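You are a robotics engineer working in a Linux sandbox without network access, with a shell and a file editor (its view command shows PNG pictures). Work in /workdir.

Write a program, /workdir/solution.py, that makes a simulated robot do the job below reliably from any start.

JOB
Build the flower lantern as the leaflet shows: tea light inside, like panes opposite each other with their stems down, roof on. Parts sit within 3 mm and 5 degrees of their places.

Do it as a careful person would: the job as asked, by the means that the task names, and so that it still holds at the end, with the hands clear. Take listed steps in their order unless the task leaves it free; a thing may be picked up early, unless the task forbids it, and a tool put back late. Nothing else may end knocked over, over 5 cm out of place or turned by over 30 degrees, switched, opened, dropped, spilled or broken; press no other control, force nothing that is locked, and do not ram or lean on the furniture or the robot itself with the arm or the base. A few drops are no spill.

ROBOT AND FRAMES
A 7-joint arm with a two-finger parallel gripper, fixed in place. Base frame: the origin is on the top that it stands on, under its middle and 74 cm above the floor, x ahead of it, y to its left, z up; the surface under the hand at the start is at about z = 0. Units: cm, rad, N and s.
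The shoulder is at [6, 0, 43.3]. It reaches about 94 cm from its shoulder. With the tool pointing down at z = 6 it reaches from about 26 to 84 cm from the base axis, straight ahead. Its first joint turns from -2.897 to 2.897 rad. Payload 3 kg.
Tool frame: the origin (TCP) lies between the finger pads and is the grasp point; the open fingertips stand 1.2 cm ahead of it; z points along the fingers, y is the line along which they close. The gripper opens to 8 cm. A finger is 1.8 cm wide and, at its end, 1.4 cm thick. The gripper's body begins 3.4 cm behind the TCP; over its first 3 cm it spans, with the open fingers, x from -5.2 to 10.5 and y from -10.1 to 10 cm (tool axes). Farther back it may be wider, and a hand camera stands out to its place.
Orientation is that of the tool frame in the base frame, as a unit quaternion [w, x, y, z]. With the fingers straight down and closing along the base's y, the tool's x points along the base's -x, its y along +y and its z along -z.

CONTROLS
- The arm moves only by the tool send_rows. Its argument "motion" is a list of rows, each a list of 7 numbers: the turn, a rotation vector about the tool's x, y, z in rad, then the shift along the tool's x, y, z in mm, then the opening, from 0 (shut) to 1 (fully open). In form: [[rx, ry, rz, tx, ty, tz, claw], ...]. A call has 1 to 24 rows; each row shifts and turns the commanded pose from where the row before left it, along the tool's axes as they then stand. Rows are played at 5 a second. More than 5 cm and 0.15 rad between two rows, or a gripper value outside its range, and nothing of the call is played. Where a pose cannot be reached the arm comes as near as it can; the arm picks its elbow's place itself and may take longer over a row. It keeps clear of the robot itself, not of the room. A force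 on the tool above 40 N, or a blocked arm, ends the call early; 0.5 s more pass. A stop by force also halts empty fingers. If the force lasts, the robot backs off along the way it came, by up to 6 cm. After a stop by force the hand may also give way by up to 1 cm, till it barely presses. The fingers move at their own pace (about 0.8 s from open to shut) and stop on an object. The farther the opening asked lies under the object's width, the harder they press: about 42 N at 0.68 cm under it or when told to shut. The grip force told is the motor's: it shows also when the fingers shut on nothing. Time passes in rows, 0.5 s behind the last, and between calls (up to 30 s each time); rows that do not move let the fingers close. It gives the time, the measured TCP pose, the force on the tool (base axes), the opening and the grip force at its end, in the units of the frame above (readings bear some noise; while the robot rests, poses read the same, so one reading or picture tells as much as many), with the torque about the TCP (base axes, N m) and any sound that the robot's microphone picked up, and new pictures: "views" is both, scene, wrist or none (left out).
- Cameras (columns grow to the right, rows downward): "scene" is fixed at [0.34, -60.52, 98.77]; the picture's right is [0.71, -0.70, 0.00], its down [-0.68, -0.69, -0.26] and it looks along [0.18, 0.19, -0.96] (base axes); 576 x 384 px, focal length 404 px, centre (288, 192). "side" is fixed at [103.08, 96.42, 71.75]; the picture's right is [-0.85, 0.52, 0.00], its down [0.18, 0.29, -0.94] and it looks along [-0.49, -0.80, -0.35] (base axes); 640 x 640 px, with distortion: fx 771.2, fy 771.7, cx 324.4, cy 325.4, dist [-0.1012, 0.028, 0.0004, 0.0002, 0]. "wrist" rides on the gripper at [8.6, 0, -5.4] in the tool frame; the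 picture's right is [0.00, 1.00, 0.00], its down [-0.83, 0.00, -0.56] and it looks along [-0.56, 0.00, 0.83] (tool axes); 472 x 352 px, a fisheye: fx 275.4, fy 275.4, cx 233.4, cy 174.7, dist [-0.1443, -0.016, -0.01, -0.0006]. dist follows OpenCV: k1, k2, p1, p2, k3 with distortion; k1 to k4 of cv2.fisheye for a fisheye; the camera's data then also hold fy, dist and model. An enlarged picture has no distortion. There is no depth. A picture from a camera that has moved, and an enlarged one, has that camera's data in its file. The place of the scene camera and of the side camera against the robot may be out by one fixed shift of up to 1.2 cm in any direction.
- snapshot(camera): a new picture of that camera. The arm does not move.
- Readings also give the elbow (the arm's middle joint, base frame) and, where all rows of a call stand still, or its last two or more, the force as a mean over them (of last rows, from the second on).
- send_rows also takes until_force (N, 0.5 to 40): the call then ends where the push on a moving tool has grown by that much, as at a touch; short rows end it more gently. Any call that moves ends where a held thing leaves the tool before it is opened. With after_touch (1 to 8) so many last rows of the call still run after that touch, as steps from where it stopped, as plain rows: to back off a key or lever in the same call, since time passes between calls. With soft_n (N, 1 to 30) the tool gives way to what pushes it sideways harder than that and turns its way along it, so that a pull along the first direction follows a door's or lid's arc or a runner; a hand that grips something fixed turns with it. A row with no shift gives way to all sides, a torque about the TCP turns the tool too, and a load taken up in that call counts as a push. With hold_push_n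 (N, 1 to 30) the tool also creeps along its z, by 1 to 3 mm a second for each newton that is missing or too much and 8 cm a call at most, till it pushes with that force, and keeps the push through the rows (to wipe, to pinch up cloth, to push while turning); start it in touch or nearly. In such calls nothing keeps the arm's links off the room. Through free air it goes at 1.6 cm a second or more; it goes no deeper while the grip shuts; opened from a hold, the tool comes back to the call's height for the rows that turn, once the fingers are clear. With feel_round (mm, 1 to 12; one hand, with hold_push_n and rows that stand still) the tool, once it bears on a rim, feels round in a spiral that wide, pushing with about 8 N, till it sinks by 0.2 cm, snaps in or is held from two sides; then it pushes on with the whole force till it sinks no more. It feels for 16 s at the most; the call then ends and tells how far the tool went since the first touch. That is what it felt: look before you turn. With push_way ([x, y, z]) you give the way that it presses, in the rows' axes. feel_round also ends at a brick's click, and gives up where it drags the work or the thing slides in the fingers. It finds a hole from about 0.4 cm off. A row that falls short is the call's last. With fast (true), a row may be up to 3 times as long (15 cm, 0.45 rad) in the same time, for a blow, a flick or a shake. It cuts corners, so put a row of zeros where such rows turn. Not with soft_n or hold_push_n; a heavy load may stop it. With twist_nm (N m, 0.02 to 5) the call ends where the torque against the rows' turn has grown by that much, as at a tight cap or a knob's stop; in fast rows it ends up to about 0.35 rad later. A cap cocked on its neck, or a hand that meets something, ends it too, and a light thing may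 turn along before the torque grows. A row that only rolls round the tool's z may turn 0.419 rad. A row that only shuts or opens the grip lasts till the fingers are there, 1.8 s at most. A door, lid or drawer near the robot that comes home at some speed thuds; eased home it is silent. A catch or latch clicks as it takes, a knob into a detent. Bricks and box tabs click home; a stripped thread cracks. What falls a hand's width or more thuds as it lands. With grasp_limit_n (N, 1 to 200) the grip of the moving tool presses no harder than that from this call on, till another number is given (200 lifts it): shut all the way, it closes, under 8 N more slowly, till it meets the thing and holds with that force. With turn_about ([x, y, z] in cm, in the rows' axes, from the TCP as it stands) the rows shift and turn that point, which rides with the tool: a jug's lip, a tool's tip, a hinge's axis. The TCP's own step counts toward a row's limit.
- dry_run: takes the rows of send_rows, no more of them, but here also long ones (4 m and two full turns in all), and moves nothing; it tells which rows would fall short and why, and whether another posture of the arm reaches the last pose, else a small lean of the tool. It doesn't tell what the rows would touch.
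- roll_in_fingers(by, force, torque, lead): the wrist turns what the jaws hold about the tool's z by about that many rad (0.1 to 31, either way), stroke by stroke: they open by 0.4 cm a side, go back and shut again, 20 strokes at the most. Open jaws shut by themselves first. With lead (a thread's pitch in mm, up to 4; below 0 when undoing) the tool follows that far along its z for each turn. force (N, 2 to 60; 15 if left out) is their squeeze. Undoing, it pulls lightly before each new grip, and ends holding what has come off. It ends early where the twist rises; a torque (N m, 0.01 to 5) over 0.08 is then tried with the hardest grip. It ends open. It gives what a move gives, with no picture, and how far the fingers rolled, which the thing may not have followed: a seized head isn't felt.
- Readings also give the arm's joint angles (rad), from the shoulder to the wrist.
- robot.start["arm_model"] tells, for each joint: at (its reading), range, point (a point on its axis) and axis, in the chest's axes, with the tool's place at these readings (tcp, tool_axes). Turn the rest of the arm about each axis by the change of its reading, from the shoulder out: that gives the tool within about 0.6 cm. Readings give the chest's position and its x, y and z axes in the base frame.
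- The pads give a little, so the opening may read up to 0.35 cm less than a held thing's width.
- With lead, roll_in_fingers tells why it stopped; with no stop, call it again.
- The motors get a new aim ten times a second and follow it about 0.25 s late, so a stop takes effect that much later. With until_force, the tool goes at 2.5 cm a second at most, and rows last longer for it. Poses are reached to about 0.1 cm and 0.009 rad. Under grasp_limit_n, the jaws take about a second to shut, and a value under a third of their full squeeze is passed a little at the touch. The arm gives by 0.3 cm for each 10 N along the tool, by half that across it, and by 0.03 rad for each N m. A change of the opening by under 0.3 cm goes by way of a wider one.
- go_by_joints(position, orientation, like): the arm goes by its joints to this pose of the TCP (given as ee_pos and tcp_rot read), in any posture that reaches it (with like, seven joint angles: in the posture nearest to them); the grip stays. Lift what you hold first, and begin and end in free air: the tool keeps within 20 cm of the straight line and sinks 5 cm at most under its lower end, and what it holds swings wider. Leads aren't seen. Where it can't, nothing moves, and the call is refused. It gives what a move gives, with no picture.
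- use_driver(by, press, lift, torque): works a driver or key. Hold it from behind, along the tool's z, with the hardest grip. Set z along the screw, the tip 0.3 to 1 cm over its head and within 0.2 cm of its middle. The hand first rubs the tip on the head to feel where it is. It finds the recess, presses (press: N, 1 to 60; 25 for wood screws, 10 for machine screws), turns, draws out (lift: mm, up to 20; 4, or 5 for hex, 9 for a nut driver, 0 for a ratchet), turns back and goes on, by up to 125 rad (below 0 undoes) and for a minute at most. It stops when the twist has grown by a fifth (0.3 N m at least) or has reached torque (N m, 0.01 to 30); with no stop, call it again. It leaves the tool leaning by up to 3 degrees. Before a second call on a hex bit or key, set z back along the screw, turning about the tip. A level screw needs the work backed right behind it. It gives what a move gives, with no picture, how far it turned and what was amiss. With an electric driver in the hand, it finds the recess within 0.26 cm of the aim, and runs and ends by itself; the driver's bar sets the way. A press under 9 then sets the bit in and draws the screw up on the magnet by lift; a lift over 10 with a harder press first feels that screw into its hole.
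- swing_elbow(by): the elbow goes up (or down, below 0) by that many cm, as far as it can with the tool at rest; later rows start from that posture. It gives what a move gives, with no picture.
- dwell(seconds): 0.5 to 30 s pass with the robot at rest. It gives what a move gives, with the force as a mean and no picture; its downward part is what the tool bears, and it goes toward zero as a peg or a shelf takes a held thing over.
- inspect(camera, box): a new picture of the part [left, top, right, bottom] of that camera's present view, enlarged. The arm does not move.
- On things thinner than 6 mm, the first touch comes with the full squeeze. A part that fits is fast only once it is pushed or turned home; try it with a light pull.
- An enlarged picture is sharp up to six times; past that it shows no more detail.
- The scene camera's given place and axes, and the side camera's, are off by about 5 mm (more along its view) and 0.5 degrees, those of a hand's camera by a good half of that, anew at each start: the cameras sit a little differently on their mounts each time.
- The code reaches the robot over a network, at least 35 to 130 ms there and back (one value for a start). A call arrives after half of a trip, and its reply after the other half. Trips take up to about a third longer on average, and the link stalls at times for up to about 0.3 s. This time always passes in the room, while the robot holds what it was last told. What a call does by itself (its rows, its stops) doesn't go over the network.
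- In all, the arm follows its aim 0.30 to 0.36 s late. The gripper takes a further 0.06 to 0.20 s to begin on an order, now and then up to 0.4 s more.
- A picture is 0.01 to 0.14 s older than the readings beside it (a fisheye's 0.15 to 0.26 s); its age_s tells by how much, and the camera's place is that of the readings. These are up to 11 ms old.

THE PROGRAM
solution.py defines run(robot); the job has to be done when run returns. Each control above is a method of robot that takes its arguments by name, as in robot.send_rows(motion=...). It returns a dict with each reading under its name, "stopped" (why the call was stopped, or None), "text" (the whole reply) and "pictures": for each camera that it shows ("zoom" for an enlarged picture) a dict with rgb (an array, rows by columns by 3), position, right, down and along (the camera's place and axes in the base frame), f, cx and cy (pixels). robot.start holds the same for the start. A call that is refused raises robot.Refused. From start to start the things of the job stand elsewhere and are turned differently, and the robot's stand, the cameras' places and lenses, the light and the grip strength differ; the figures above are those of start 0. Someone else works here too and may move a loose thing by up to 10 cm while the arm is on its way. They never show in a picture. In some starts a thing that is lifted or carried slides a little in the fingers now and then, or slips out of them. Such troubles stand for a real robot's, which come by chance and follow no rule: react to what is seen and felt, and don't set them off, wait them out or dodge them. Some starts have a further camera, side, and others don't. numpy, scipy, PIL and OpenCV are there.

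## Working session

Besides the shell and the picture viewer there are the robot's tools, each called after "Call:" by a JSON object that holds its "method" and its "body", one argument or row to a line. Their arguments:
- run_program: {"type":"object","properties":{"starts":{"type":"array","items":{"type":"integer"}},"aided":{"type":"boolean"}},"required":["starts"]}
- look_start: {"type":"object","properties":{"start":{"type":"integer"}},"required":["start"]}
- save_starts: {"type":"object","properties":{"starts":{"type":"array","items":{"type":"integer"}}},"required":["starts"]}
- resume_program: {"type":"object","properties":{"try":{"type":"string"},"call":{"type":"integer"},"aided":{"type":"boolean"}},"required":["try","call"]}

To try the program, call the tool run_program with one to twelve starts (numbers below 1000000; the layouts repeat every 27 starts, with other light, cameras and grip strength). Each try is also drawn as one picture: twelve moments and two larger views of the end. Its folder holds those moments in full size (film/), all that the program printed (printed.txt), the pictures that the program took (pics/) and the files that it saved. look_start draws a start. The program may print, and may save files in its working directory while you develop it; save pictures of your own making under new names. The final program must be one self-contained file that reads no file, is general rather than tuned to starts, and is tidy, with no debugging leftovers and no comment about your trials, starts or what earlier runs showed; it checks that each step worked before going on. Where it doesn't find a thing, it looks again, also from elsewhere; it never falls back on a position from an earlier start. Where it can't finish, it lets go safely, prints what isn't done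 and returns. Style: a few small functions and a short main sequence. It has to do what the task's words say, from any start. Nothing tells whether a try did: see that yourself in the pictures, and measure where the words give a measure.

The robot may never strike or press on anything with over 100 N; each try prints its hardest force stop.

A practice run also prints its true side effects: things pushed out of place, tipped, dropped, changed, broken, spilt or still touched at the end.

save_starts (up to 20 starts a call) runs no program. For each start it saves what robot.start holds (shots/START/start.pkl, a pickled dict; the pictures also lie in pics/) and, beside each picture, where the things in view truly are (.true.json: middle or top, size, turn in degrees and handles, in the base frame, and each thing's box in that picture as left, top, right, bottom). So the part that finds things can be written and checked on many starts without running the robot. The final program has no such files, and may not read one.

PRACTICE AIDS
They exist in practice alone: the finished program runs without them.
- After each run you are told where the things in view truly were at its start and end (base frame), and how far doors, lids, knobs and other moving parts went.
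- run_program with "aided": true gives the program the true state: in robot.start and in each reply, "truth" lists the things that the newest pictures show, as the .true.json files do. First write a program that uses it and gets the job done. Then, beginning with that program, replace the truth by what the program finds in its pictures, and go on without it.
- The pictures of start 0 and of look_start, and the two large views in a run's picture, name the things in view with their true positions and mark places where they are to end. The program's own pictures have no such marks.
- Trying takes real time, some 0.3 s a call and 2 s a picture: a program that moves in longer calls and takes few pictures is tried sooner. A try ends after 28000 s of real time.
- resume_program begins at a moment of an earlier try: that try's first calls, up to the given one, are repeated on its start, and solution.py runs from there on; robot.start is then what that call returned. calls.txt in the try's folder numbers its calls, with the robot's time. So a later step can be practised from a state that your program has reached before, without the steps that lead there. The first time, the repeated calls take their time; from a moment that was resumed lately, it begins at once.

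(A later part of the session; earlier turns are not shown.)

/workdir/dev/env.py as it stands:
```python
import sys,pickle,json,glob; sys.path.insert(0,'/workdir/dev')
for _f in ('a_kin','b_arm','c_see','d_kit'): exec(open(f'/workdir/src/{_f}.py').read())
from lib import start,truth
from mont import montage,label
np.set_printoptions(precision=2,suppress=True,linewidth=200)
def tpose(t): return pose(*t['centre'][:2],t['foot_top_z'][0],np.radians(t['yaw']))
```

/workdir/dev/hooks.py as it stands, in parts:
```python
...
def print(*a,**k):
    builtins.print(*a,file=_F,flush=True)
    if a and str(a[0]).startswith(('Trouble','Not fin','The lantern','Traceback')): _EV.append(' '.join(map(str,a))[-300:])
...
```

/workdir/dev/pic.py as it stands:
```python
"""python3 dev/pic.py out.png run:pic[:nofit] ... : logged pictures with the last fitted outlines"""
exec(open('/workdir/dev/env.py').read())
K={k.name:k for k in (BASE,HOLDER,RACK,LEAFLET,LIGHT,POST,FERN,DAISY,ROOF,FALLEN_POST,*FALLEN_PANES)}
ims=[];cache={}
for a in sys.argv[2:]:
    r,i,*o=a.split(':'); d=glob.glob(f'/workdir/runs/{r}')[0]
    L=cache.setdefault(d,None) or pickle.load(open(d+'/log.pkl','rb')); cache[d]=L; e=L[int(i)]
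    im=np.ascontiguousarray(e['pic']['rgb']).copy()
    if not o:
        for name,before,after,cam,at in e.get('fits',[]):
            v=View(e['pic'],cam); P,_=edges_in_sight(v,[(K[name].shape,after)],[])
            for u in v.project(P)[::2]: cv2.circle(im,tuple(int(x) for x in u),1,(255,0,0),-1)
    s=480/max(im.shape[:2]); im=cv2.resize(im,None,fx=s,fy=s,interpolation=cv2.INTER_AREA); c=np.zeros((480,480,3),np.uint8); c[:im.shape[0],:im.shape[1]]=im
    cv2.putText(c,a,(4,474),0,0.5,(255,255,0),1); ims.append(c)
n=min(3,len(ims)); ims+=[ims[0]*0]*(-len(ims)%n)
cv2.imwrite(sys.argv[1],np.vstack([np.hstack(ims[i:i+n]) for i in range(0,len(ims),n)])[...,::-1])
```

Call:
{"method": "run_program", "body": {
  "starts": [71011,71013,71017,71020,71024,71028,71030,71034],
  "aided": true
}}

```text
start 71011: the program ran to its end; ended at 920 s after 736 calls; force stops 0; side effects: lt post0 on the floor; picture: runs/027_start71011/film.png
truly, at the start (base frame, cm): slate lantern base middle [36.9, -35.5, 1.6], turned 177.0 degrees; battery tea light middle [40.4, -20.4, 1.9], turned -174.0 degrees; grooved post middle [19.1, -13.2, 7.2], turned -27.0 degrees; grooved post middle [21.8, -7.8, 7.2], turned 63.0 degrees; grooved post middle [24.4, -15.9, 7.2], turned 63.0 degrees; grooved post middle [27.1, -10.6, 7.2], turned 153.0 degrees; fern pane middle [68.6, -18.2, 6.1], turned 33.0 degrees; daisy pane middle [66.2, -14.5, 6.1], turned 33.0 degrees; fern pane middle [63.8, -10.9, 6.1], turned 33.0 degrees; daisy pane middle [61.4, -7.2, 6.1], turned 33.0 degrees; lantern roof middle [8.0, -25.8, 2.8], turned -1.0 degrees; lantern leaflet middle [42.0, 13.3, 13.3], turned -5.0 degrees; pane holder middle [65.0, -12.7, 1.5], turned 33.0 degrees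; post holder middle [23.1, -11.9, 1.5], turned -27.0 degrees
truly, at the end (base frame, cm): slate lantern base middle [36.9, -35.5, 1.6], turned 177.0 degrees; battery tea light middle [37.0, -35.4, 4.5], turned 99.0 degrees; grooved post middle [20.2, -69.7, -73.1], turned -146.0 degrees; grooved post middle [21.8, -7.8, 7.2], turned 63.0 degrees; grooved post middle [32.5, -39.4, 7.1], turned -4.0 degrees; grooved post middle [41.4, -31.5, 7.1], turned 177.0 degrees; fern pane middle [68.6, -18.2, 6.1], turned 33.0 degrees; daisy pane middle [66.2, -14.5, 6.1], turned 33.0 degrees; fern pane middle [63.8, -10.9, 6.1], turned 33.0 degrees; daisy pane middle [61.4, -7.2, 6.1], turned 33.0 degrees; lantern roof middle [8.0, -25.8, 2.8], turned -1.0 degrees; lantern leaflet middle [42.0, 13.3, 13.3], turned -5.0 degrees
Trouble forced drop carry tea light [ 40.5 -20.4   6.3]
Trouble: the tea light has slipped out
Trouble: the tea light isn't where it was
Trouble forced drop lift post [ 24.4 -15.9  15.6]
Trouble: the post has slipped out
Trouble forced drop carry post [ 12.3 -53.8  28.3]
Trouble: the post has slipped out
Trouble: the fingers missed the fallen post
Trouble: the fallen post can't be gripped so that it can be set in
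Trouble: the fallen post isn't where it was
Trouble: the fallen post isn't where it was
Trouble: the fallen post isn't where it was
Trouble: the fallen post isn't where it was
Trouble: the fallen post isn't where it was
Not finished, as the post isn't in its place. Still to set in: post, post, fern pane, fern pane, daisy pane, daisy pane, roof

start 71013: the program ran to its end; ended at 1057 s after 770 calls; force stops 0; side effects: none; picture: runs/027_start71013/film.png
truly, at the start (base frame, cm): slate lantern base middle [47.1, -11.7, 1.6], turned 9.0 degrees; battery tea light middle [77.1, 15.5, 1.9], turned -173.0 degrees; grooved post middle [24.2, -15.0, 7.2], turned 47.0 degrees; grooved post middle [19.8, -10.9, 7.2], turned 137.0 degrees; grooved post middle [28.3, -10.6, 7.2], turned 137.0 degrees; grooved post middle [23.9, -6.5, 7.2], turned -133.0 degrees; fern pane middle [67.0, 5.6, 6.1], turned 72.0 degrees; daisy pane middle [62.8, 7.0, 6.1], turned 72.0 degrees; fern pane middle [58.6, 8.4, 6.1], turned 72.0 degrees; daisy pane middle [54.4, 9.7, 6.1], turned 72.0 degrees; lantern roof middle [23.9, -36.8, 2.8], turned 35.0 degrees; post holder middle [24.0, -10.8, 1.5], turned 47.0 degrees; pane holder middle [60.7, 7.7, 1.5], turned 72.0 degrees
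truly, at the end (base frame, cm): slate lantern base middle [47.1, -11.7, 1.6], turned 9.0 degrees; battery tea light middle [47.1, -11.7, 4.5], turned 118.0 degrees; grooved post middle [50.6, -6.9, 7.1], turned -171.0 degrees; grooved post middle [42.3, -8.2, 7.1], turned -81.0 degrees; grooved post middle [52.0, -15.2, 7.1], turned 99.0 degrees; grooved post middle [43.7, -16.5, 7.1], turned 98.0 degrees; fern pane middle [47.8, -15.9, 7.9], turned 9.0 degrees; daisy pane middle [43.0, -12.4, 7.9], turned 99.0 degrees; fern pane middle [46.5, -7.5, 7.9], turned 9.0 degrees; daisy pane middle [51.3, -11.1, 7.9], turned 99.0 degrees; lantern roof middle [47.1, -11.8, 15.1], turned 99.0 degrees; post holder middle [23.8, -10.7, 1.5], turned 47.0 degrees; pane holder middle [60.7, 7.7, 1.5], turned 72.0 degrees; lantern leaflet middle [32.1, 24.4, 13.3], turned 29.0 degrees
Trouble forced drop carry tea light [77.4 15.6 10.6]
Trouble: the tea light has slipped out
Trouble forced drop lift post [ 28.3 -10.6  15.6]
Trouble: the post has slipped out
Trouble forced drop carry post [33.4 -4.6 19.4]
Trouble: the post has slipped out
Trouble: a post had fallen over and was stood up again
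Trouble forced drop lift fern pane [67.   5.7 13.8]
Trouble: the fern pane has slipped out
Trouble forced drop seat daisy pane [ 51.3 -10.9  21.2]
Trouble: the daisy pane has slipped out
Trouble forced drop carry roof [ 24.  -37.   11.6]
Trouble: the roof has slipped out
The lantern is built.

start 71017: the program ran to its end; ended at 813 s after 661 calls; force stops 2, the hardest at 40 N; side effects: none; picture: runs/027_start71017/film.png
truly, at the start (base frame, cm): slate lantern base middle [51.8, -5.9, 1.6], turned 31.0 degrees; battery tea light middle [68.0, -2.2, 1.9], turned 71.0 degrees; grooved post middle [39.1, -30.2, 7.2], turned 25.0 degrees; grooved post middle [36.5, -24.7, 7.2], turned 115.0 degrees; grooved post middle [44.5, -27.6, 7.2], turned 115.0 degrees; grooved post middle [42.0, -22.2, 7.2], turned -155.0 degrees; fern pane middle [60.2, 10.7, 6.1], turned 44.0 degrees; daisy pane middle [57.2, 13.8, 6.1], turned 44.0 degrees; fern pane middle [54.1, 17.0, 6.1], turned 44.0 degrees; daisy pane middle [51.1, 20.2, 6.1], turned 44.0 degrees; lantern roof middle [12.8, -23.4, 2.8], turned 36.0 degrees; post holder middle [40.5, -26.2, 1.5], turned 25.0 degrees
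truly, at the end (base frame, cm): slate lantern base middle [51.8, -5.9, 1.6], turned 31.0 degrees; battery tea light middle [51.9, -5.9, 4.5], turned 66.0 degrees; grooved post middle [53.3, -0.1, 7.1], turned -149.0 degrees; grooved post middle [36.5, -24.7, 7.2], turned 115.0 degrees; grooved post middle [57.6, -7.3, 7.1], turned 121.0 degrees; grooved post middle [46.8, -18.1, 6.2], turned 129.0 degrees; fern pane middle [60.2, 10.7, 6.1], turned 44.0 degrees; daisy pane middle [57.2, 13.8, 6.1], turned 44.0 degrees; fern pane middle [54.1, 17.0, 6.1], turned 44.0 degrees; daisy pane middle [51.1, 20.2, 6.1], turned 44.0 degrees; lantern roof middle [12.8, -23.4, 2.8], turned 36.0 degrees; post holder middle [40.5, -26.2, 1.5], turned 25.0 degrees; pane holder middle [55.6, 15.4, 1.5], turned 44.0 degrees
Trouble forced drop carry tea light [68.  -2.2  6.3]
Trouble: the tea light has slipped out
Trouble forced drop lift post [ 44.5 -27.6  15.6]
Trouble: the post has slipped out
Trouble forced drop carry post [ 46.2 -17.1  19.3]
Trouble: the post has slipped out
Trouble: the fallen post can't be gripped so that it can be set in
Trouble: the fingers don't get round the fallen post
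Trouble: the fingers don't get round the fallen post
Trouble: the fingers don't get round the fallen post
Trouble: the arm was stopped on its way (the force on the tool passed its limit at 40 N (the readings are from after the stop); the commanded pose is now the measured one)
Trouble: the fingers don't get round the fallen post
Trouble: the fingers missed the fallen post
Not finished, as the post isn't in its place. Still to set in: post, post, fern pane, fern pane, daisy pane, daisy pane, roof

start 71020: the program ran to its end; ended at 1033 s after 814 calls; force stops 0; side effects: none; picture: runs/027_start71020/film.png
truly, at the start (base frame, cm): slate lantern base middle [9.8, -28.1, 1.6], turned 4.0 degrees; battery tea light middle [27.9, -27.6, 1.9], turned 74.0 degrees; grooved post middle [24.2, -8.5, 7.2], turned -86.0 degrees; grooved post middle [30.1, -8.1, 7.2], turned 4.0 degrees; grooved post middle [24.6, -14.5, 7.2], turned 4.0 degrees; grooved post middle [30.6, -14.0, 7.2], turned 94.0 degrees; fern pane middle [20.1, -42.6, 6.1], turned -123.0 degrees; daisy pane middle [23.8, -45.0, 6.1], turned -123.0 degrees; fern pane middle [27.5, -47.4, 6.1], turned -123.0 degrees; daisy pane middle [31.2, -49.8, 6.1], turned -123.0 degrees; lantern roof middle [26.3, 11.6, 2.8], turned -70.0 degrees; pane holder middle [25.6, -46.2, 1.5], turned -123.0 degrees
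truly, at the end (base frame, cm): slate lantern base middle [9.8, -28.1, 1.6], turned 4.0 degrees; battery tea light middle [9.8, -28.1, 4.5], turned 51.0 degrees; grooved post middle [15.7, -27.8, 3.6], turned -176.0 degrees; grooved post middle [13.7, -23.6, 7.1], turned -176.0 degrees; grooved post middle [5.9, -32.5, 7.1], turned 94.0 degrees; grooved post middle [5.3, -24.2, 7.1], turned -86.0 degrees; fern pane middle [20.1, -42.6, 6.1], turned -123.0 degrees; daisy pane middle [23.8, -45.0, 6.1], turned -123.0 degrees; fern pane middle [27.5, -47.4, 6.1], turned -123.0 degrees; daisy pane middle [31.2, -49.8, 6.1], turned -123.0 degrees; lantern roof middle [26.3, 11.6, 2.8], turned -70.0 degrees; wing nut middle [35.7, 44.2, 3.7], turned -90.0 degrees; fern blotter middle [43.5, 47.0, 3.8], turned -90.0 degrees; drying rest middle [43.5, 47.0, 2.8], turned -90.0 degrees; thick washer middle [31.3, 44.2, 4.0], turned -90.0 degrees; peg board middle [33.5, 47.0, 3.1], turned -90.0 degrees
Trouble forced drop carry tea light [ 27.8 -27.8   9. ]
Trouble: the tea light has slipped out
Trouble forced drop lift post [ 30.6 -14.1  15.6]
Trouble: the post has slipped out
Trouble forced drop carry post [ 30.5 -30.4  16.6]
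Trouble: the post has slipped out
Trouble: a post had fallen over and was stood up again
Trouble: the arm was stopped on its way (the held thing left the tool; the commanded pose is now the measured one)
Trouble: the fingers don't get round the fallen post
Trouble: the fingers don't get round the fallen post
Trouble: the fingers don't get round the fallen post
Trouble: the post isn't seen in its seat
Trouble: the fingers don't get round the fallen post
Trouble: the fallen post isn't where it was
Trouble: the fingers don't get round the fallen post
Not finished, as the post isn't in its place. Still to set in: post, fern pane, fern pane, daisy pane, daisy pane, roof

start 71024: the program ran to its end; ended at 632 s after 525 calls; force stops 0; side effects: lt light on the floor; picture: runs/027_start71024/film.png
truly, at the start (base frame, cm): slate lantern base middle [23.5, -44.2, 1.6], turned -17.0 degrees; battery tea light middle [20.9, -80.6, 1.9], turned 48.0 degrees; grooved post middle [14.4, -22.4, 7.2], turned -102.0 degrees; grooved post middle [20.3, -23.6, 7.2], turned -12.0 degrees; grooved post middle [13.2, -28.3, 7.2], turned -12.0 degrees; grooved post middle [19.1, -29.5, 7.2], turned 78.0 degrees; fern pane middle [7.1, -62.6, 6.1], turned -94.0 degrees; daisy pane middle [11.5, -62.9, 6.1], turned -94.0 degrees; fern pane middle [15.9, -63.2, 6.1], turned -94.0 degrees; daisy pane middle [20.2, -63.5, 6.1], turned -94.0 degrees; lantern roof middle [24.8, -10.8, 2.8], turned -81.0 degrees; lantern leaflet middle [53.6, -46.0, 13.3], turned -98.0 degrees; post holder middle [16.7, -25.9, 1.5], turned -102.0 degrees
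truly, at the end (base frame, cm): slate lantern base middle [23.5, -44.2, 1.6], turned -17.0 degrees; battery tea light middle [84.3, 74.0, -71.3], turned -107.0 degrees; grooved post middle [14.4, -22.4, 7.2], turned -102.0 degrees; grooved post middle [20.3, -23.6, 7.2], turned -12.0 degrees; grooved post middle [13.2, -28.3, 7.2], turned -12.0 degrees; grooved post middle [19.1, -29.5, 7.2], turned 78.0 degrees; fern pane middle [7.1, -62.6, 6.1], turned -94.0 degrees; daisy pane middle [11.5, -62.9, 6.1], turned -94.0 degrees; fern pane middle [15.9, -63.2, 6.1], turned -94.0 degrees; daisy pane middle [20.2, -63.5, 6.1], turned -94.0 degrees; lantern roof middle [24.8, -10.8, 2.8], turned -81.0 degrees
Trouble forced drop carry tea light [ 21.  -80.5   8.6]
Trouble: the tea light has slipped out
Trouble: the tea light has slipped out
Trouble: not all parts in the post holder are plain to see
Trouble: the tea light isn't seen in its seat
Trouble: not all parts in the pane rack are plain to see
Trouble: the tea light isn't seen in its seat
Trouble: the tea light isn't seen in its seat
Trouble: the arm was stopped on its way (the held thing left the tool; the commanded pose is now the measured one)
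Not finished, as the tea light isn't in its place. Still to set in: tea light, post, post, post, post, fern pane, fern pane, daisy pane, daisy pane, roof

start 71028: the program ran to its end; ended at 834 s after 611 calls; force stops 0; side effects: none; picture: runs/027_start71028/film.png
truly, at the start (base frame, cm): slate lantern base middle [34.4, 39.1, 1.6], turned 58.0 degrees; battery tea light middle [1.0, 72.3, 1.9], turned -132.0 degrees; grooved post middle [14.0, 27.7, 7.2], turned 106.0 degrees; grooved post middle [8.3, 26.0, 7.2], turned -164.0 degrees; grooved post middle [12.4, 33.4, 7.2], turned -164.0 degrees; grooved post middle [6.6, 31.7, 7.2], turned -74.0 degrees; fern pane middle [24.2, 65.6, 6.1], turned 121.0 degrees; daisy pane middle [20.5, 63.3, 6.1], turned 121.0 degrees; fern pane middle [16.7, 61.0, 6.1], turned 121.0 degrees; daisy pane middle [12.9, 58.7, 6.1], turned 121.0 degrees; lantern roof middle [28.6, 21.1, 2.8], turned 88.0 degrees; post holder middle [10.3, 29.7, 1.5], turned 106.0 degrees; pane holder middle [18.6, 62.2, 1.5], turned 121.0 degrees; lantern leaflet middle [-13.4, 50.3, 13.3], turned 90.0 degrees
truly, at the end (base frame, cm): slate lantern base middle [34.4, 39.1, 1.6], turned 58.0 degrees; battery tea light middle [34.7, 39.2, 3.9], turned -159.0 degrees; grooved post middle [33.1, 45.0, 7.1], turned -32.0 degrees; grooved post middle [35.7, 33.3, 7.1], turned 58.0 degrees; grooved post middle [40.2, 40.4, 7.1], turned 148.0 degrees; grooved post middle [28.6, 37.8, 7.1], turned -32.0 degrees; fern pane middle [32.2, 35.6, 7.9], turned -32.0 degrees; daisy pane middle [30.9, 41.4, 7.9], turned 58.0 degrees; fern pane middle [36.7, 42.7, 7.9], turned 148.0 degrees; daisy pane middle [38.0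, 37.0, 7.9], turned 57.0 degrees; lantern roof middle [34.4, 39.2, 15.1], turned -33.0 degrees; post holder middle [10.3, 29.7, 1.5], turned 106.0 degrees; pane holder middle [18.6, 62.2, 1.5], turned 121.0 degrees
Trouble forced drop carry tea light [ 4.3 70.7 19.2]
Trouble: the tea light has slipped out
Trouble forced drop lift post [12.5 33.3 15.7]
Trouble: the post has slipped out
Trouble forced drop carry post [18.4 45.8 19.1]
Trouble: the post has slipped out
Trouble: a post had fallen over and was stood up again
Trouble forced drop lift fern pane [24.3 65.6 13.7]
Trouble: the fern pane has slipped out
Trouble forced drop seat daisy pane [38.  36.9 21.1]
Trouble: the daisy pane has slipped out
Trouble forced drop carry roof [28.6 20.9 21.9]
Trouble: the roof has slipped out
The lantern is built.

start 71030: the program ran to its end; ended at 959 s after 672 calls; force stops 0; side effects: none; picture: runs/027_start71030/film.png
truly, at the start (base frame, cm): slate lantern base middle [42.7, -22.2, 1.6], turned 174.0 degrees; battery tea light middle [85.1, -15.5, 1.9], turned -13.0 degrees; grooved post middle [23.1, -23.5, 7.2], turned -3.0 degrees; grooved post middle [23.5, -17.5, 7.2], turned 87.0 degrees; grooved post middle [29.1, -23.9, 7.2], turned 87.0 degrees; grooved post middle [29.5, -17.9, 7.2], turned 177.0 degrees; fern pane middle [57.0, -33.5, 6.1], turned -4.0 degrees; daisy pane middle [57.3, -29.2, 6.1], turned -4.0 degrees; fern pane middle [57.6, -24.8, 6.1], turned -4.0 degrees; daisy pane middle [58.0, -20.4, 6.1], turned -4.0 degrees; lantern roof middle [11.0, -23.8, 2.8], turned 13.0 degrees; lantern leaflet middle [42.0, 9.9, 13.3], turned 13.0 degrees; pane holder middle [57.5, -27.0, 1.5], turned -4.0 degrees; post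 holder middle [26.3, -20.7, 1.5], turned -3.0 degrees
truly, at the end (base frame, cm): slate lantern base middle [42.7, -22.2, 1.6], turned 174.0 degrees; battery tea light middle [42.8, -22.1, 4.5], turned -71.0 degrees; grooved post middle [38.1, -25.9, 7.1], turned 83.0 degrees; grooved post middle [47.4, -18.4, 7.1], turned 174.0 degrees; grooved post middle [46.5, -26.8, 7.1], turned 84.0 degrees; grooved post middle [39.0, -17.5, 7.1], turned -96.0 degrees; fern pane middle [42.3, -26.3, 7.9], turned -6.0 degrees; daisy pane middle [38.6, -21.7, 7.9], turned -96.0 degrees; fern pane middle [43.3, -18.0, 7.9], turned -6.0 degrees; daisy pane middle [46.9, -22.6, 7.9], turned -96.0 degrees; lantern roof middle [42.7, -22.2, 15.1], turned -96.0 degrees; pane holder middle [57.5, -26.9, 1.5], turned -4.0 degrees; post holder middle [26.5, -20.7, 1.5], turned -3.0 degrees; lantern leaflet middle [42.0, 9.9, 13.3], turned 13.0 degrees
Trouble forced drop carry tea light [ 85.4 -15.5  12.9]
Trouble: the tea light has slipped out
Trouble forced drop lift post [ 29.2 -23.9  15.6]
Trouble: the post has slipped out
Trouble forced drop carry post [ 30.2 -33.5  21.3]
Trouble: the post has slipped out
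Trouble: the fingers don't get round the fallen post
Trouble: a post had fallen over and was stood up again
Trouble forced drop lift fern pane [ 56.9 -33.5  13.7]
Trouble: the fern pane has slipped out
Trouble forced drop seat daisy pane [ 46.9 -22.7  21.2]
Trouble: the daisy pane has slipped out
Trouble forced drop carry roof [ 10.7 -23.8  10.9]
Trouble: the roof has slipped out
The lantern is built.

start 71034: the program ran to its end; ended at 910 s after 665 calls; force stops 0; side effects: none; picture: runs/027_start71034/film.png
truly, at the start (base frame, cm): slate lantern base middle [40.5, -16.0, 1.6], turned -131.0 degrees; battery tea light middle [52.2, -28.4, 1.9], turned 4.0 degrees; grooved post middle [28.7, 1.0, 7.2], turned -35.0 degrees; grooved post middle [32.1, 5.9, 7.2], turned 55.0 degrees; grooved post middle [33.6, -2.5, 7.2], turned 55.0 degrees; grooved post middle [37.0, 2.4, 7.2], turned 145.0 degrees; fern pane middle [57.9, -35.8, 6.1], turned -49.0 degrees; daisy pane middle [61.3, -33.0, 6.1], turned -49.0 degrees; fern pane middle [64.6, -30.1, 6.1], turned -49.0 degrees; daisy pane middle [67.9, -27.2, 6.1], turned -49.0 degrees; lantern roof middle [26.3, 20.0, 2.8], turned -42.0 degrees
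truly, at the end (base frame, cm): slate lantern base middle [40.5, -16.0, 1.6], turned -131.0 degrees; battery tea light middle [40.5, -16.1, 4.5], turned 37.0 degrees; grooved post middle [40.2, -10.1, 7.1], turned -131.0 degrees; grooved post middle [41.0, -21.9, 7.1], turned 49.0 degrees; grooved post middle [34.6, -16.4, 7.1], turned -41.0 degrees; grooved post middle [46.5, -15.6, 7.1], turned 139.0 degrees; fern pane middle [37.8, -19.2, 7.9], turned -41.0 degrees; daisy pane middle [37.4, -13.3, 7.9], turned -131.0 degrees; fern pane middle [43.4, -12.9, 7.9], turned -41.0 degrees; daisy pane middle [43.8, -18.8, 7.9], turned 49.0 degrees; lantern roof middle [40.7, -16.0, 15.1], turned -41.0 degrees; post holder middle [32.8, 1.7, 1.5], turned -35.0 degrees; lantern leaflet middle [67.0, 0.7, 13.3], turned -48.0 degrees; pane holder middle [62.9, -31.5, 1.5], turned -49.0 degrees
Trouble forced drop carry tea light [ 50.1 -26.5   9.6]
Trouble: the tea light has slipped out
Trouble forced drop lift post [37.   2.3 15.5]
Trouble: the post has slipped out
Trouble forced drop carry post [47.8 -7.8 23.1]
Trouble: the post has slipped out
Trouble: a post had fallen over and was stood up again
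Trouble forced drop lift fern pane [ 57.9 -35.7  13.7]
Trouble: the fern pane has slipped out
Trouble forced drop seat daisy pane [ 43.8 -18.8  21.2]
Trouble: the daisy pane has slipped out
Trouble forced drop carry roof [32.9 25.1 18.8]
Trouble: the roof has slipped out
The lantern is built.
```

```bash
cd /workdir && f=runs/027_start71028/log.txt; awk '/forced drop carry tea/{f=1} /forced drop lift post/{f=0} f' $f | grep -E 'tea light|LOWER|send' | cut -c1-190 | head -40; python3 - <<'E'
import pickle
L=pickle.load(open('/workdir/runs/027_start71028/log.pkl','rb'))
last=None
for i,e in enumerate(L[:70]):
    for t in e['truth'] or []:
        if 'light' in t['name'] and t!=last: print(i,t); last=t
E
```

```text
Trouble forced drop carry tea light [ 4.3 70.7 19.2]
   62 send 76.5 [4.28, 70.71, 19.16] F [-0.1 -0.1 -0.1] T [-0.01, -0.04, 0.04] w 4.41 0.1  {'heard': 'thud'}
   63 send 78.3 [4.28, 70.73, 19.22] F [-0.   0.   0.1] T [-0.01, 0.0, 0.0] w 0.0 32.5  
Trouble: the tea light has slipped out
   65 send 82.3 [4.41, 70.85, 33.07] F [ 0.3 -0.1 -0.7] T [-0.02, 0.0, -0.01] w 0.0 32.7  
READ_FLOWER True daisy pane [12.9 58.7  6. ]
READ_FLOWER True fern pane [16.7 61.   6. ]
READ_FLOWER True daisy pane [20.5 63.3  6. ]
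READ_FLOWER True fern pane [24.2 65.6  6. ]
LOC confirm tea light NO 0.39 pic [36] f275 [22.  92.   1.9] d [0. 0. 0.] [0. 0. 0.] ERR [21.1 18.9  0.6] yaw 0.0 tilt 133
LOC confirm tea light NO 0.40 pic [36] f275 [14.  92.   1.9] d [0. 0. 0.] [0. 0. 0.] ERR [13.1 18.9  0.6] yaw 0.0 tilt 133
LOC confirm tea light ok 0.75 pic [36] f275 [ 1.6 72.9  1.9] d [ 0.11 -0.62 -0.05] [ 0.    0.   -0.16] ERR [ 0.71 -0.22  0.55] yaw -0.2 tilt 133
COLOUR_MATCH tea light 0.39 0.75 ERR [ 0.71 -0.22  0.55] yaw -0.2 tilt 133
LOC confirm tea light NO 0.32 pic [40] f898 [ 1.6 72.9  1.9] d [0. 0. 0.] [0. 0. 0.] ERR [ 0.71 -0.22  0.55] yaw -0.2 tilt 133
LOC confirm tea light ok 0.46 pic [36] f275 [-0.2 94.4  1.9] d [-2.69  2.43  0.03] [0.   0.   0.16] ERR [-1.09 21.33  0.63] yaw 0.2 tilt 133
LOC confirm tea light NO 0.31 pic [41] f275 [17.5 92.5  1.9] d [0. 0. 0.] [0. 0. 0.] ERR [16.6 19.4  0.6] yaw 0.0 tilt 133
LOC confirm tea light ok 0.68 pic [41] f275 [ 1.5 72.7  1.9] d [ 0.05 -0.29 -0.01] [0.   0.   0.16] ERR [ 0.65 -0.39  0.59] yaw 0.2 tilt 133
COLOUR_MATCH tea light 0.46 0.68 ERR [ 0.65 -0.39  0.59] yaw 0.2 tilt 133
LOC confirm tea light ok 0.64 pic [44] f1202 [ 1.5 72.8  2. ] d [-0.04  0.09  0.07] [ 0.  0. -0.] ERR [ 0.59 -0.3   0.66] yaw 0.2 tilt 133
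PLAN_GRIP tea light h 1.9 lean 0.00 q [ 1.45  1.14  0.25  1.27 -0.33  0.77 -1.25]
   105 send 123.0 [28.65, 52.61, 40.45] F [ 0.1  0.1 -0. ] T [0.0, -0.01, -0.06] w 5.42 0.0  
   109 send 130.2 [1.51, 72.81, 6.29] F [-0.1 -0.   0.1] T [0.03, 0.02, 0.02] w 5.42 0.0  
LOC clasp tea light ok 0.51 pic [45] f401 [ 0.5 72.6  1.9] d [-1.06 -0.02 -0.  ] [ 0.   -0.    0.04] ERR [-0.45 -0.49  0.6 ] yaw -2.0 tilt 133
   111 send 131.6 [0.4, 72.69, 5.46] F [ 0.  -0.2  0.2] T [0.02, 0.0, 0.02] w 5.42 0.2  
   112 send 134.1 [0.53, 72.65, 1.9] F [-0.1  0.   0.2] T [-0.02, 0.0, -0.02] w 5.42 0.0  
   113 send 135.6 [0.53, 72.66, 1.92] F [0.2 0.2 0.3] T [-0.01, 0.02, 0.02] w 3.91 42.0  
   114 send 137.9 [0.59, 72.5, 6.25] F [-0.3 -0.8 -0.7] T [-0.01, 0.04, 0.03] w 3.91 41.8  
LOC see_held tea light NO 0.20 pic [46] f245 [ 0.5 72.5  6.2] d [-0.  0. -0.] [-0. -0. -0.] ERR [-0.39 -0.3   0.53] yaw -2.0 tilt 132
LOC see_held tea light NO 0.32 pic [46] f245 [ 0.5 72.5  6.2] d [-0.  0. -0.] [-0. -0. -0.] ERR [-0.39 -0.3   0.53] yaw -2.0 tilt 132
LOC see_held tea light NO 0.34 pic [47] f245 [34.4 39.1  8.2] d [0. 0. 0.] [ 0.  0. -0.] ERR [-0.54  0.04  0.53] yaw 1.8 tilt 132
LOC see_held tea light ok 0.46 pic [47] f245 [34.6 38.8  6.5] d [ 0.83 -0.22 -1.7 ] [-0.063 -0.234 -0.001] ERR [-0.27 -0.27 -1.22] yaw -2.2 tilt 132
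   122 send 148.2 [34.43, 39.1, 5.63] F [-0.2  0.4 -0.2] T [0.03, 0.0, -0.03] w 3.91 41.8  
   123 send 151.9 [34.35, 39.11, 4.61] F [-1.9  0.9  2.6] T [-0.03, -0.02, 0.04] w 3.91 41.4  
   124 send 153.4 [34.29, 39.16, 4.52] F [-0.9  0.8  0.1] T [-0.04, 0.04, 0.02] w 3.91 42.1 stopped in row 4: the force on the tool changed by as much a 
LOWER True tea light [-0.16 -0.03  0.  ] yaw 0.2 up [-0.001  0.005]
   125 send 154.5 [34.33, 39.07, 4.53] F [-0.6  0.2  0.1] T [-0.02, 0.0, 0.01] w 4.95 0.1  
   126 send 156.6 [34.41, 39.11, 9.44] F [-0.5  0.   0.7] T [-0.01, -0.01, -0.02] w 4.95 0.1  
LOC at_home tea light ok 0.43 pic [49] f429 [34.4 39.2  4.7] d [0.02 0.04 0.25] [-0.  0. -0.] ERR [-0.28 -0.03  0.85] yaw 0.8 tilt 133
   128 send 158.7 [34.4, 39.11, 9.42] F [-0.  -0.2  0. ] T [0.0, 0.03, -0.01] w 3.51 0.1  
   131 send 163.4 [12.36, 33.41, 15.59] F [0.2 0.1 0. ] T [-0.01, 0.01, -0.01] w 3.51 0.1  
0 {'name': 'battery tea light', 'centre': [1.0, 72.3, 1.9], 'size': [3.8, 3.8, 3.8], 'yaw': -132.0, 'tilt': 0, 'foot_top_z': [0.0, 3.8]}
23 {'name': 'battery tea light', 'centre': [1.0, 72.3, 6.3], 'size': [3.8, 3.8, 3.8], 'yaw': -132.0, 'tilt': 0, 'foot_top_z': [4.4, 8.2]}
24 {'name': 'battery tea light', 'centre': [0.9, 73.1, 1.3], 'size': [3.8, 3.8, 3.8], 'yaw': -117.0, 'tilt': 133, 'foot_top_z': [-1.6, 4.3]}
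46 {'name': 'battery tea light', 'centre': [0.9, 72.8, 5.7], 'size': [3.8, 3.8, 3.8], 'yaw': -117.0, 'tilt': 132, 'foot_top_z': [2.8, 8.6]}
47 {'name': 'battery tea light', 'centre': [34.9, 39.1, 7.7], 'size': [3.8, 3.8, 3.8], 'yaw': -160.0, 'tilt': 132, 'foot_top_z': [4.7, 10.6]}
49 {'name': 'battery tea light', 'centre': [34.7, 39.2, 3.9], 'size': [3.8, 3.8, 3.8], 'yaw': -159.0, 'tilt': 133, 'foot_top_z': [1.0, 6.8]}
69 {'name': 'battery tea light', 'centre': [34.7, 39.2, 3.9], 'size': [3.8, 3.8, 3.8], 'yaw': -159.0, 'tilt': 133, 'foot_top_z': [1.1, 6.8]}
```

```bash
cd /workdir && python3 dev/pic.py pics/a1.png 027_start71028:44:n 027_start71028:45:n 027_start71028:46:n 027_start71028:49:n 027_start71030:$(grep -m1 'at_home tea' runs/027_start71030/log.txt | sed 's/.*pic \[\([0-9]*\)\].*/\1/'):n 027_start71028:22:n; grep -h 'at_home tea' runs/02[0-7]*/log.txt | awk '{print $5,$6}' | sort | uniq -c | head -12;  grep -h 'clasp tea' runs/02[0-7]*/log.txt | awk '{print $5,$6}' | sort | uniq -c | head -12; grep -h 'see_held tea' runs/02[0-7]*/log.txt | awk '{print $5,$6}' | sort | uniq -c | head -22 | tr '\n' ' '
```

```text
      2 NO 0.00
      1 NO 0.31
      1 ok 0.43
      1 ok 0.45
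      1 ok 0.46
      2 ok 0.47
      2 ok 0.49
      1 ok 0.52
      2 ok 0.53
      1 ok 0.79
      2 ok 0.81
      1 ok 0.83
      1 NO 0.10
      1 NO 0.12
      1 NO 0.20
      1 ok 0.51
      1 ok 0.70
      1 ok 0.81
      1 ok 0.83
      2 ok 0.84
      1 ok 0.85
      3 ok 0.86
      4 ok 0.87
      9 ok 0.88
      1 NO 0.20       1 NO 0.32       1 NO 0.34       1 ok 0.46       1 ok 0.54       1 ok 0.59       1 ok 0.60       1 ok 0.61       2 ok 0.62       1 ok 0.64       1 ok 0.65       4 ok 0.66       5 ok 0.67       1 ok 0.68       2 ok 0.69       2 ok 0.70       5 ok 0.71       3 ok 0.72       7 ok 0.73       5 ok 0.74       5 ok 0.75       2 ok 0.76 
```

View /workdir/pics/a1.png

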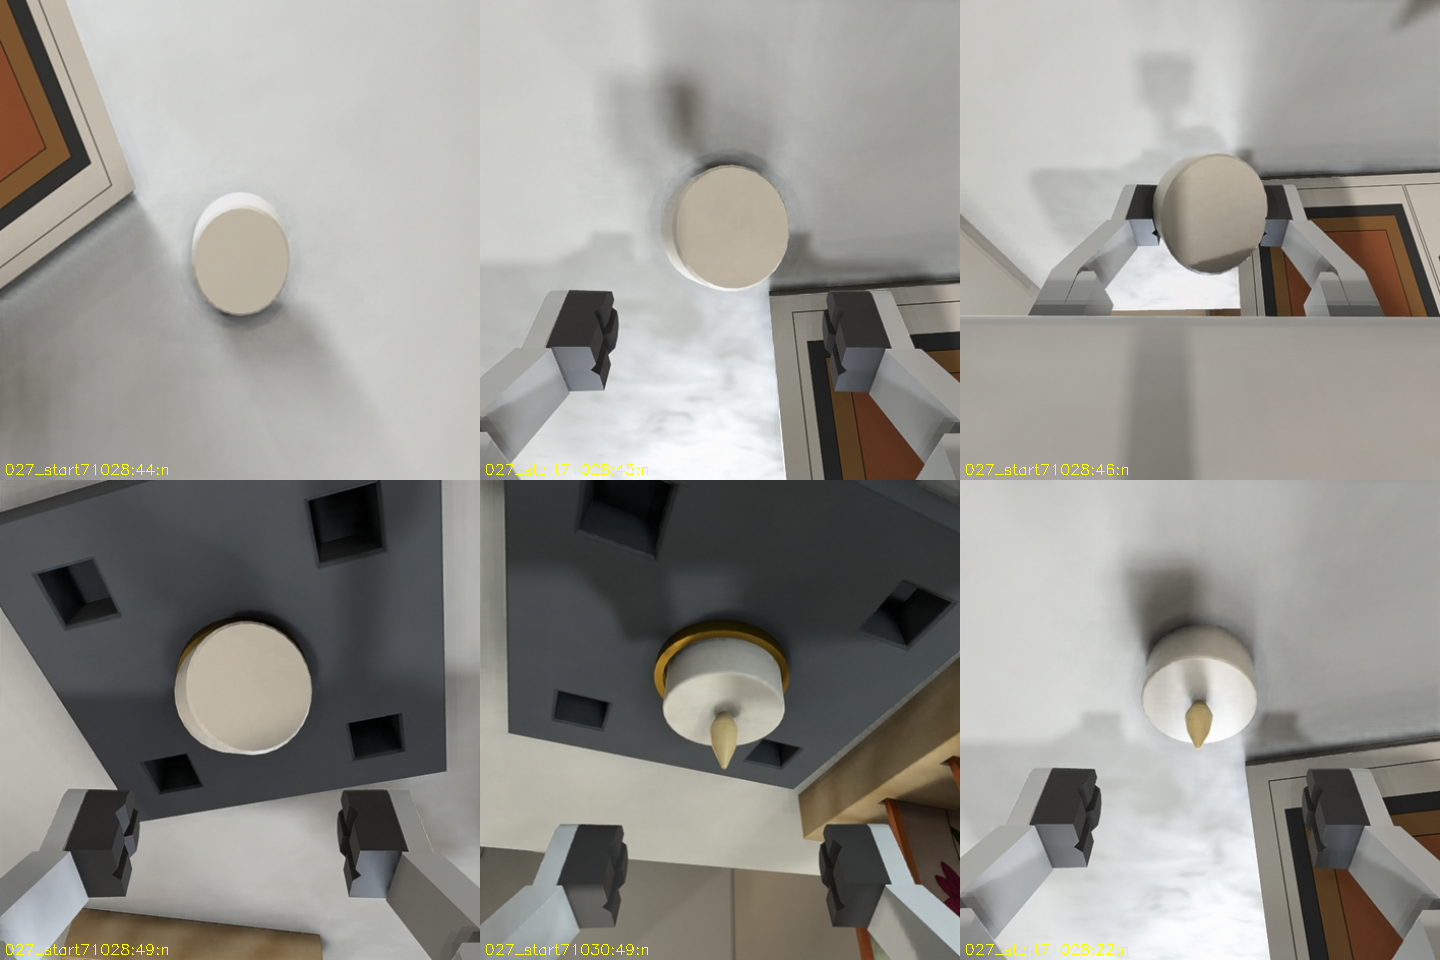

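```bash
cd /workdir && for s in 71017 71011; do echo == $s; awk '/forced drop carry post/{f=1} f' runs/027_start$s/log.txt | grep -E 'fallen post ok|COLOUR_MATCH fallen|clasp|Trouble|stopped in|passed its|PLAN_G|thud' | cut -c1-175 | head -32; done
```

```text
== 71017
Trouble forced drop carry post [ 46.2 -17.1  19.3]
   264 send 357.0 [46.23, -17.07, 19.31] F [0.  0.3 0. ] T [0.01, 0.05, -0.03] w 2.59 0.1  {'heard': 'thud'}
Trouble: the post has slipped out
LOC confirm fallen post ok 0.60 pic [107] f275 [ 47.7 -23.6   0.9] d [ 0.94 -0.65 -0.  ] [0.    0.    0.116] ERR [ 0.72 -5.51 -5.31] yaw -36.4 tilt 0
COLOUR_MATCH fallen post 0.82 0.60 ERR [ 0.72 -5.51 -5.31] yaw -36.4 tilt 0
LOC confirm fallen post ok 0.57 pic [114] f275 [ 6.4 31.4  0.8] d [-2.15 -2.47 -0.04] [ 0.    0.   -0.09] ERR [-46.88  31.45  -6.25] yaw 21.1 tilt 0
COLOUR_MATCH fallen post 0.30 0.57 ERR [-46.88  31.45  -6.25] yaw 21.1 tilt 0
LOC confirm fallen post ok 0.87 pic [114] f275 [ 47.5 -24.    0.9] d [-1.5   0.08 -0.  ] [ 0.     0.    -0.003] ERR [ 0.53 -5.9  -5.31] yaw -37.5 tilt 0
COLOUR_MATCH fallen post 0.79 0.87 ERR [ 0.53 -5.9  -5.31] yaw -37.5 tilt 0
LOC confirm fallen post ok 0.91 pic [117] f275 [ 47.5 -24.    0.9] d [-0.   -0.02 -0.01] [ 0.     0.    -0.002] ERR [ 0.51 -5.9  -5.32] yaw -37.6 tilt 0
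Trouble: the fallen post can't be gripped so that it can be set in
LOC confirm fallen post ok 0.63 pic [137] f275 [ 16.9 -20.3   1. ] d [ 0.31 -1.31  0.11] [0.    0.    0.162] ERR [-19.57   4.37  -6.2 ] yaw 8.9 tilt 0
COLOUR_MATCH fallen post 0.88 0.63 ERR [-19.57   4.37  -6.2 ] yaw 8.9 tilt 0
LOC confirm fallen post ok 0.85 pic [142] f275 [ -6.  -32.7   0.7] d [-0.97 -0.49 -0.15] [ 0.     0.    -0.079] ERR [-42.55  -8.01  -6.46] yaw 18.0 tilt 0
COLOUR_MATCH fallen post 0.48 0.85 ERR [-42.55  -8.01  -6.46] yaw 18.0 tilt 0
LOC confirm fallen post ok 0.79 pic [144] f262 [ -6.1 -32.7   0.8] d [-0.08 -0.04  0.05] [0.    0.    0.026] ERR [-42.63  -7.97  -6.41] yaw 19.5 tilt 0
PLAN_GRIP fallen post h 1.6 lean 0.35 q [-1.97  0.52 -0.06  2.59  1.82  0.37  0.11]
LOC clasp fallen post ok 0.70 pic [145] f322 [ -6.1 -32.7   0.9] d [ 0.   -0.02  0.  ] [0.    0.    0.006] ERR [-42.64  -7.99  -6.31] yaw 19.9 tilt 0
   370 send 476.9 [-9.77, -29.0, 3.45] F [ 0.6 -0.7  1.2] T [-0.02, 0.0, 0.05] w 3.5 0.0 stopped in row 6: the force on the tool changed by as much a 
Trouble: the fingers don't get round the fallen post
LOC confirm fallen post ok 0.60 pic [168] f275 [ 18.  -19.8   0.7] d [ 0.23 -0.11 -0.21] [0.   0.   0.16] ERR [-18.51   4.94  -6.52] yaw 8.8 tilt 0
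COLOUR_MATCH fallen post 0.85 0.60 ERR [-18.51   4.94  -6.52] yaw 8.8 tilt 0
LOC confirm fallen post ok 0.59 pic [168] f275 [-15.5  23.8   0.9] d [-3.   -1.45  0.04] [ 0.     0.    -0.039] ERR [-52.05  48.54  -6.27] yaw -71.4 tilt 0
COLOUR_MATCH fallen post 0.39 0.59 ERR [-52.05  48.54  -6.27] yaw -71.4 tilt 0
LOC confirm fallen post ok 0.79 pic [174] f275 [ -6.  -32.8   0.7] d [-0.93 -0.49 -0.15] [ 0.     0.    -0.159] ERR [-42.54  -8.14  -6.46] yaw 19.1 tilt 0
COLOUR_MATCH fallen post 0.48 0.79 ERR [-42.54  -8.14  -6.46] yaw 19.1 tilt 0
LOC confirm fallen post ok 0.77 pic [176] f261 [ -6.1 -32.8   0.8] d [-0.06 -0.03  0.06] [0.    0.    0.014] ERR [-42.6   -8.12  -6.4 ] yaw 19.9 tilt 0
PLAN_GRIP fallen post h 1.6 lean 0.70 q [-1.61  0.64 -0.02  2.33 -0.7   0.82 -0.19]
LOC clasp fallen post ok 0.89 pic [177] f413 [ -6.1 -32.8   0.9] d [-0.   -0.03 -0.  ] [ 0.     0.    -0.001] ERR [-42.63  -8.14  -6.31] yaw 19.9 tilt 0
   434 send 547.2 [-2.4, -36.56, 3.53] F [0.3 0.3 1.5] T [-0.03, -0.03, 0.01] w 3.5 0.1 stopped in row 6: the force on the tool changed by as much a 
Trouble: the fingers don't get round the fallen post
LOC confirm fallen post ok 0.65 pic [198] f275 [ 17.  -20.6   1. ] d [ 0.57 -1.31  0.1 ] [0.    0.    0.162] ERR [-19.46   4.14  -6.21] yaw 8.9 tilt 0
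== 71011
Trouble forced drop carry post [ 12.3 -53.8  28.3]
   283 send 393.2 [12.3, -53.83, 28.26] F [-0.1  0.  -0.2] T [0.0, 0.01, -0.01] w 2.59 0.1  {'heard': 'thud'}
Trouble: the post has slipped out
LOC confirm fallen post ok 0.58 pic [105] f275 [12.3 33.5  0.9] d [ 1.5  -0.03  0.01] [0.    0.    0.002] ERR [-9.49 41.34 -6.3 ] yaw 40.2 tilt 0
COLOUR_MATCH fallen post 0.49 0.58 ERR [-9.49 41.34 -6.3 ] yaw 40.2 tilt 0
LOC confirm fallen post ok 0.72 pic [112] f275 [ 12.9 -25.6   0.9] d [-0.64 -1.51  0.01] [ 0.    0.   -0.12] ERR [ -8.88 -17.76  -6.3 ] yaw 27.5 tilt 0
COLOUR_MATCH fallen post 0.92 0.72 ERR [ -8.88 -17.76  -6.3 ] yaw 27.5 tilt 0
LOC confirm fallen post ok 0.66 pic [112] f275 [ 55.3 -52.7   1. ] d [ 1.81 -0.59  0.11] [0.   0.   0.04] ERR [ 13.89 -21.17  -6.1 ] yaw 2.9 tilt 0
COLOUR_MATCH fallen post 0.39 0.66 ERR [ 13.89 -21.17  -6.1 ] yaw 2.9 tilt 0
LOC confirm fallen post ok 0.62 pic [115] f1238 [ 55.3 -52.7   1. ] d [ 0.   -0.04 -0.02] [ 0.  0. -0.] ERR [ 13.89 -21.2   -6.12] yaw 2.9 tilt 0
PLAN_GRIP fallen post h 1.6 lean 0.55 q [-0.96  0.97  0.08  1.64  1.13  0.4   1.19]
LOC clasp fallen post ok 0.67 pic [116] f372 [ 55.3 -52.8   0.9] d [-0.03 -0.1   0.  ] [0.    0.    0.002] ERR [ 13.86 -21.31  -6.21] yaw 3.0 tilt 0
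Trouble: the fingers missed the fallen post
LOC confirm fallen post ok 0.62 pic [129] f275 [10.4 33.8  0.9] d [-0.31 -0.03  0.02] [ 0.     0.    -0.041] ERR [-11.43  41.58  -6.29] yaw 43.5 tilt 0
COLOUR_MATCH fallen post 0.51 0.62 ERR [-11.43  41.58  -6.29] yaw 43.5 tilt 0
LOC confirm fallen post ok 0.58 pic [129] f275 [ 7.5 42.8  0.9] d [-3.   -0.03  0.01] [ 0.     0.    -0.001] ERR [-14.3   50.63  -6.3 ] yaw 45.8 tilt 0
COLOUR_MATCH fallen post 0.40 0.58 ERR [-14.3   50.63  -6.3 ] yaw 45.8 tilt 0
LOC confirm fallen post ok 0.56 pic [139] f275 [23.  42.5  0.8] d [ 2.98 -2.52 -0.1 ] [ 0.     0.    -0.118] ERR [ 1.18 50.28 -6.41] yaw -69.8 tilt 0
COLOUR_MATCH fallen post 0.39 0.56 ERR [ 1.18 50.28 -6.41] yaw -69.8 tilt 0
LOC confirm fallen post ok 0.61 pic [142] f275 [  8.8 -52.6   0.9] d [-2.68 -0.25 -0.01] [0.    0.    0.073] ERR [-23.69 -13.24  -6.22] yaw 5.8 tilt 0
COLOUR_MATCH fallen post 0.38 0.61 ERR [-23.69 -13.24  -6.22] yaw 5.8 tilt 0
LOC confirm fallen post ok 0.93 pic [142] f275 [ 60.3 -13.2   0.9] d [-0.05  1.49  0.01] [0.    0.    0.119] ERR [18.86 18.3  -6.2 ] yaw -49.9 tilt 0
LOC confirm fallen post ok 0.68 pic [147] f275 [23.6 42.7  0.9] d [0.24 0.64 0.03] [0.    0.    0.159] ERR [ 1.8  50.48 -6.28] yaw -42.5 tilt 0
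LOC confirm fallen post ok 0.58 pic [149] f275 [18.  27.2  0.9] d [-3.   -1.78  0.  ] [ 0.     0.    -0.001] ERR [-3.8  35.02 -6.31] yaw -63.1 tilt 0
COLOUR_MATCH fallen post 0.55 0.58 ERR [-3.8  35.02 -6.31] yaw -63.1 tilt 0
LOC confirm fallen post ok 0.59 pic [151] f922 [18.  27.1  0.9] d [ 0.02 -0.1  -0.01] [0.    0.    0.001] ERR [-3.79 34.92 -6.32] yaw -63.0 tilt 0
Trouble: the fallen post can't be gripped so that it can be set in
LOC confirm fallen post ok 0.64 pic [172] f275 [24.8 39.5  0.8] d [ 1.82 -2.49 -0.09] [ 0.     0.    -0.082] ERR [ 3.02 47.31 -6.4 ] yaw -67.7 tilt 0
COLOUR_MATCH fallen post 0.42 0.64 ERR [ 3.02 47.31 -6.4 ] yaw -67.7 tilt 0
LOC confirm fallen post ok 0.65 pic [179] f275 [27.  32.5  0.9] d [-0.9  -2.33 -0.  ] [0.    0.    0.043] ERR [ 5.2  40.31 -6.31] yaw 13.9 tilt 0
COLOUR_MATCH fallen post 0.44 0.65 ERR [ 5.2  40.31 -6.31] yaw 13.9 tilt 0
LOC confirm fallen post ok 0.66 pic [181] f214 [27.  32.5  0.9] d [ 0.01 -0.02  0.01] [0.    0.    0.003] ERR [ 5.22 40.31 -6.3 ] yaw 14.1 tilt 0
```

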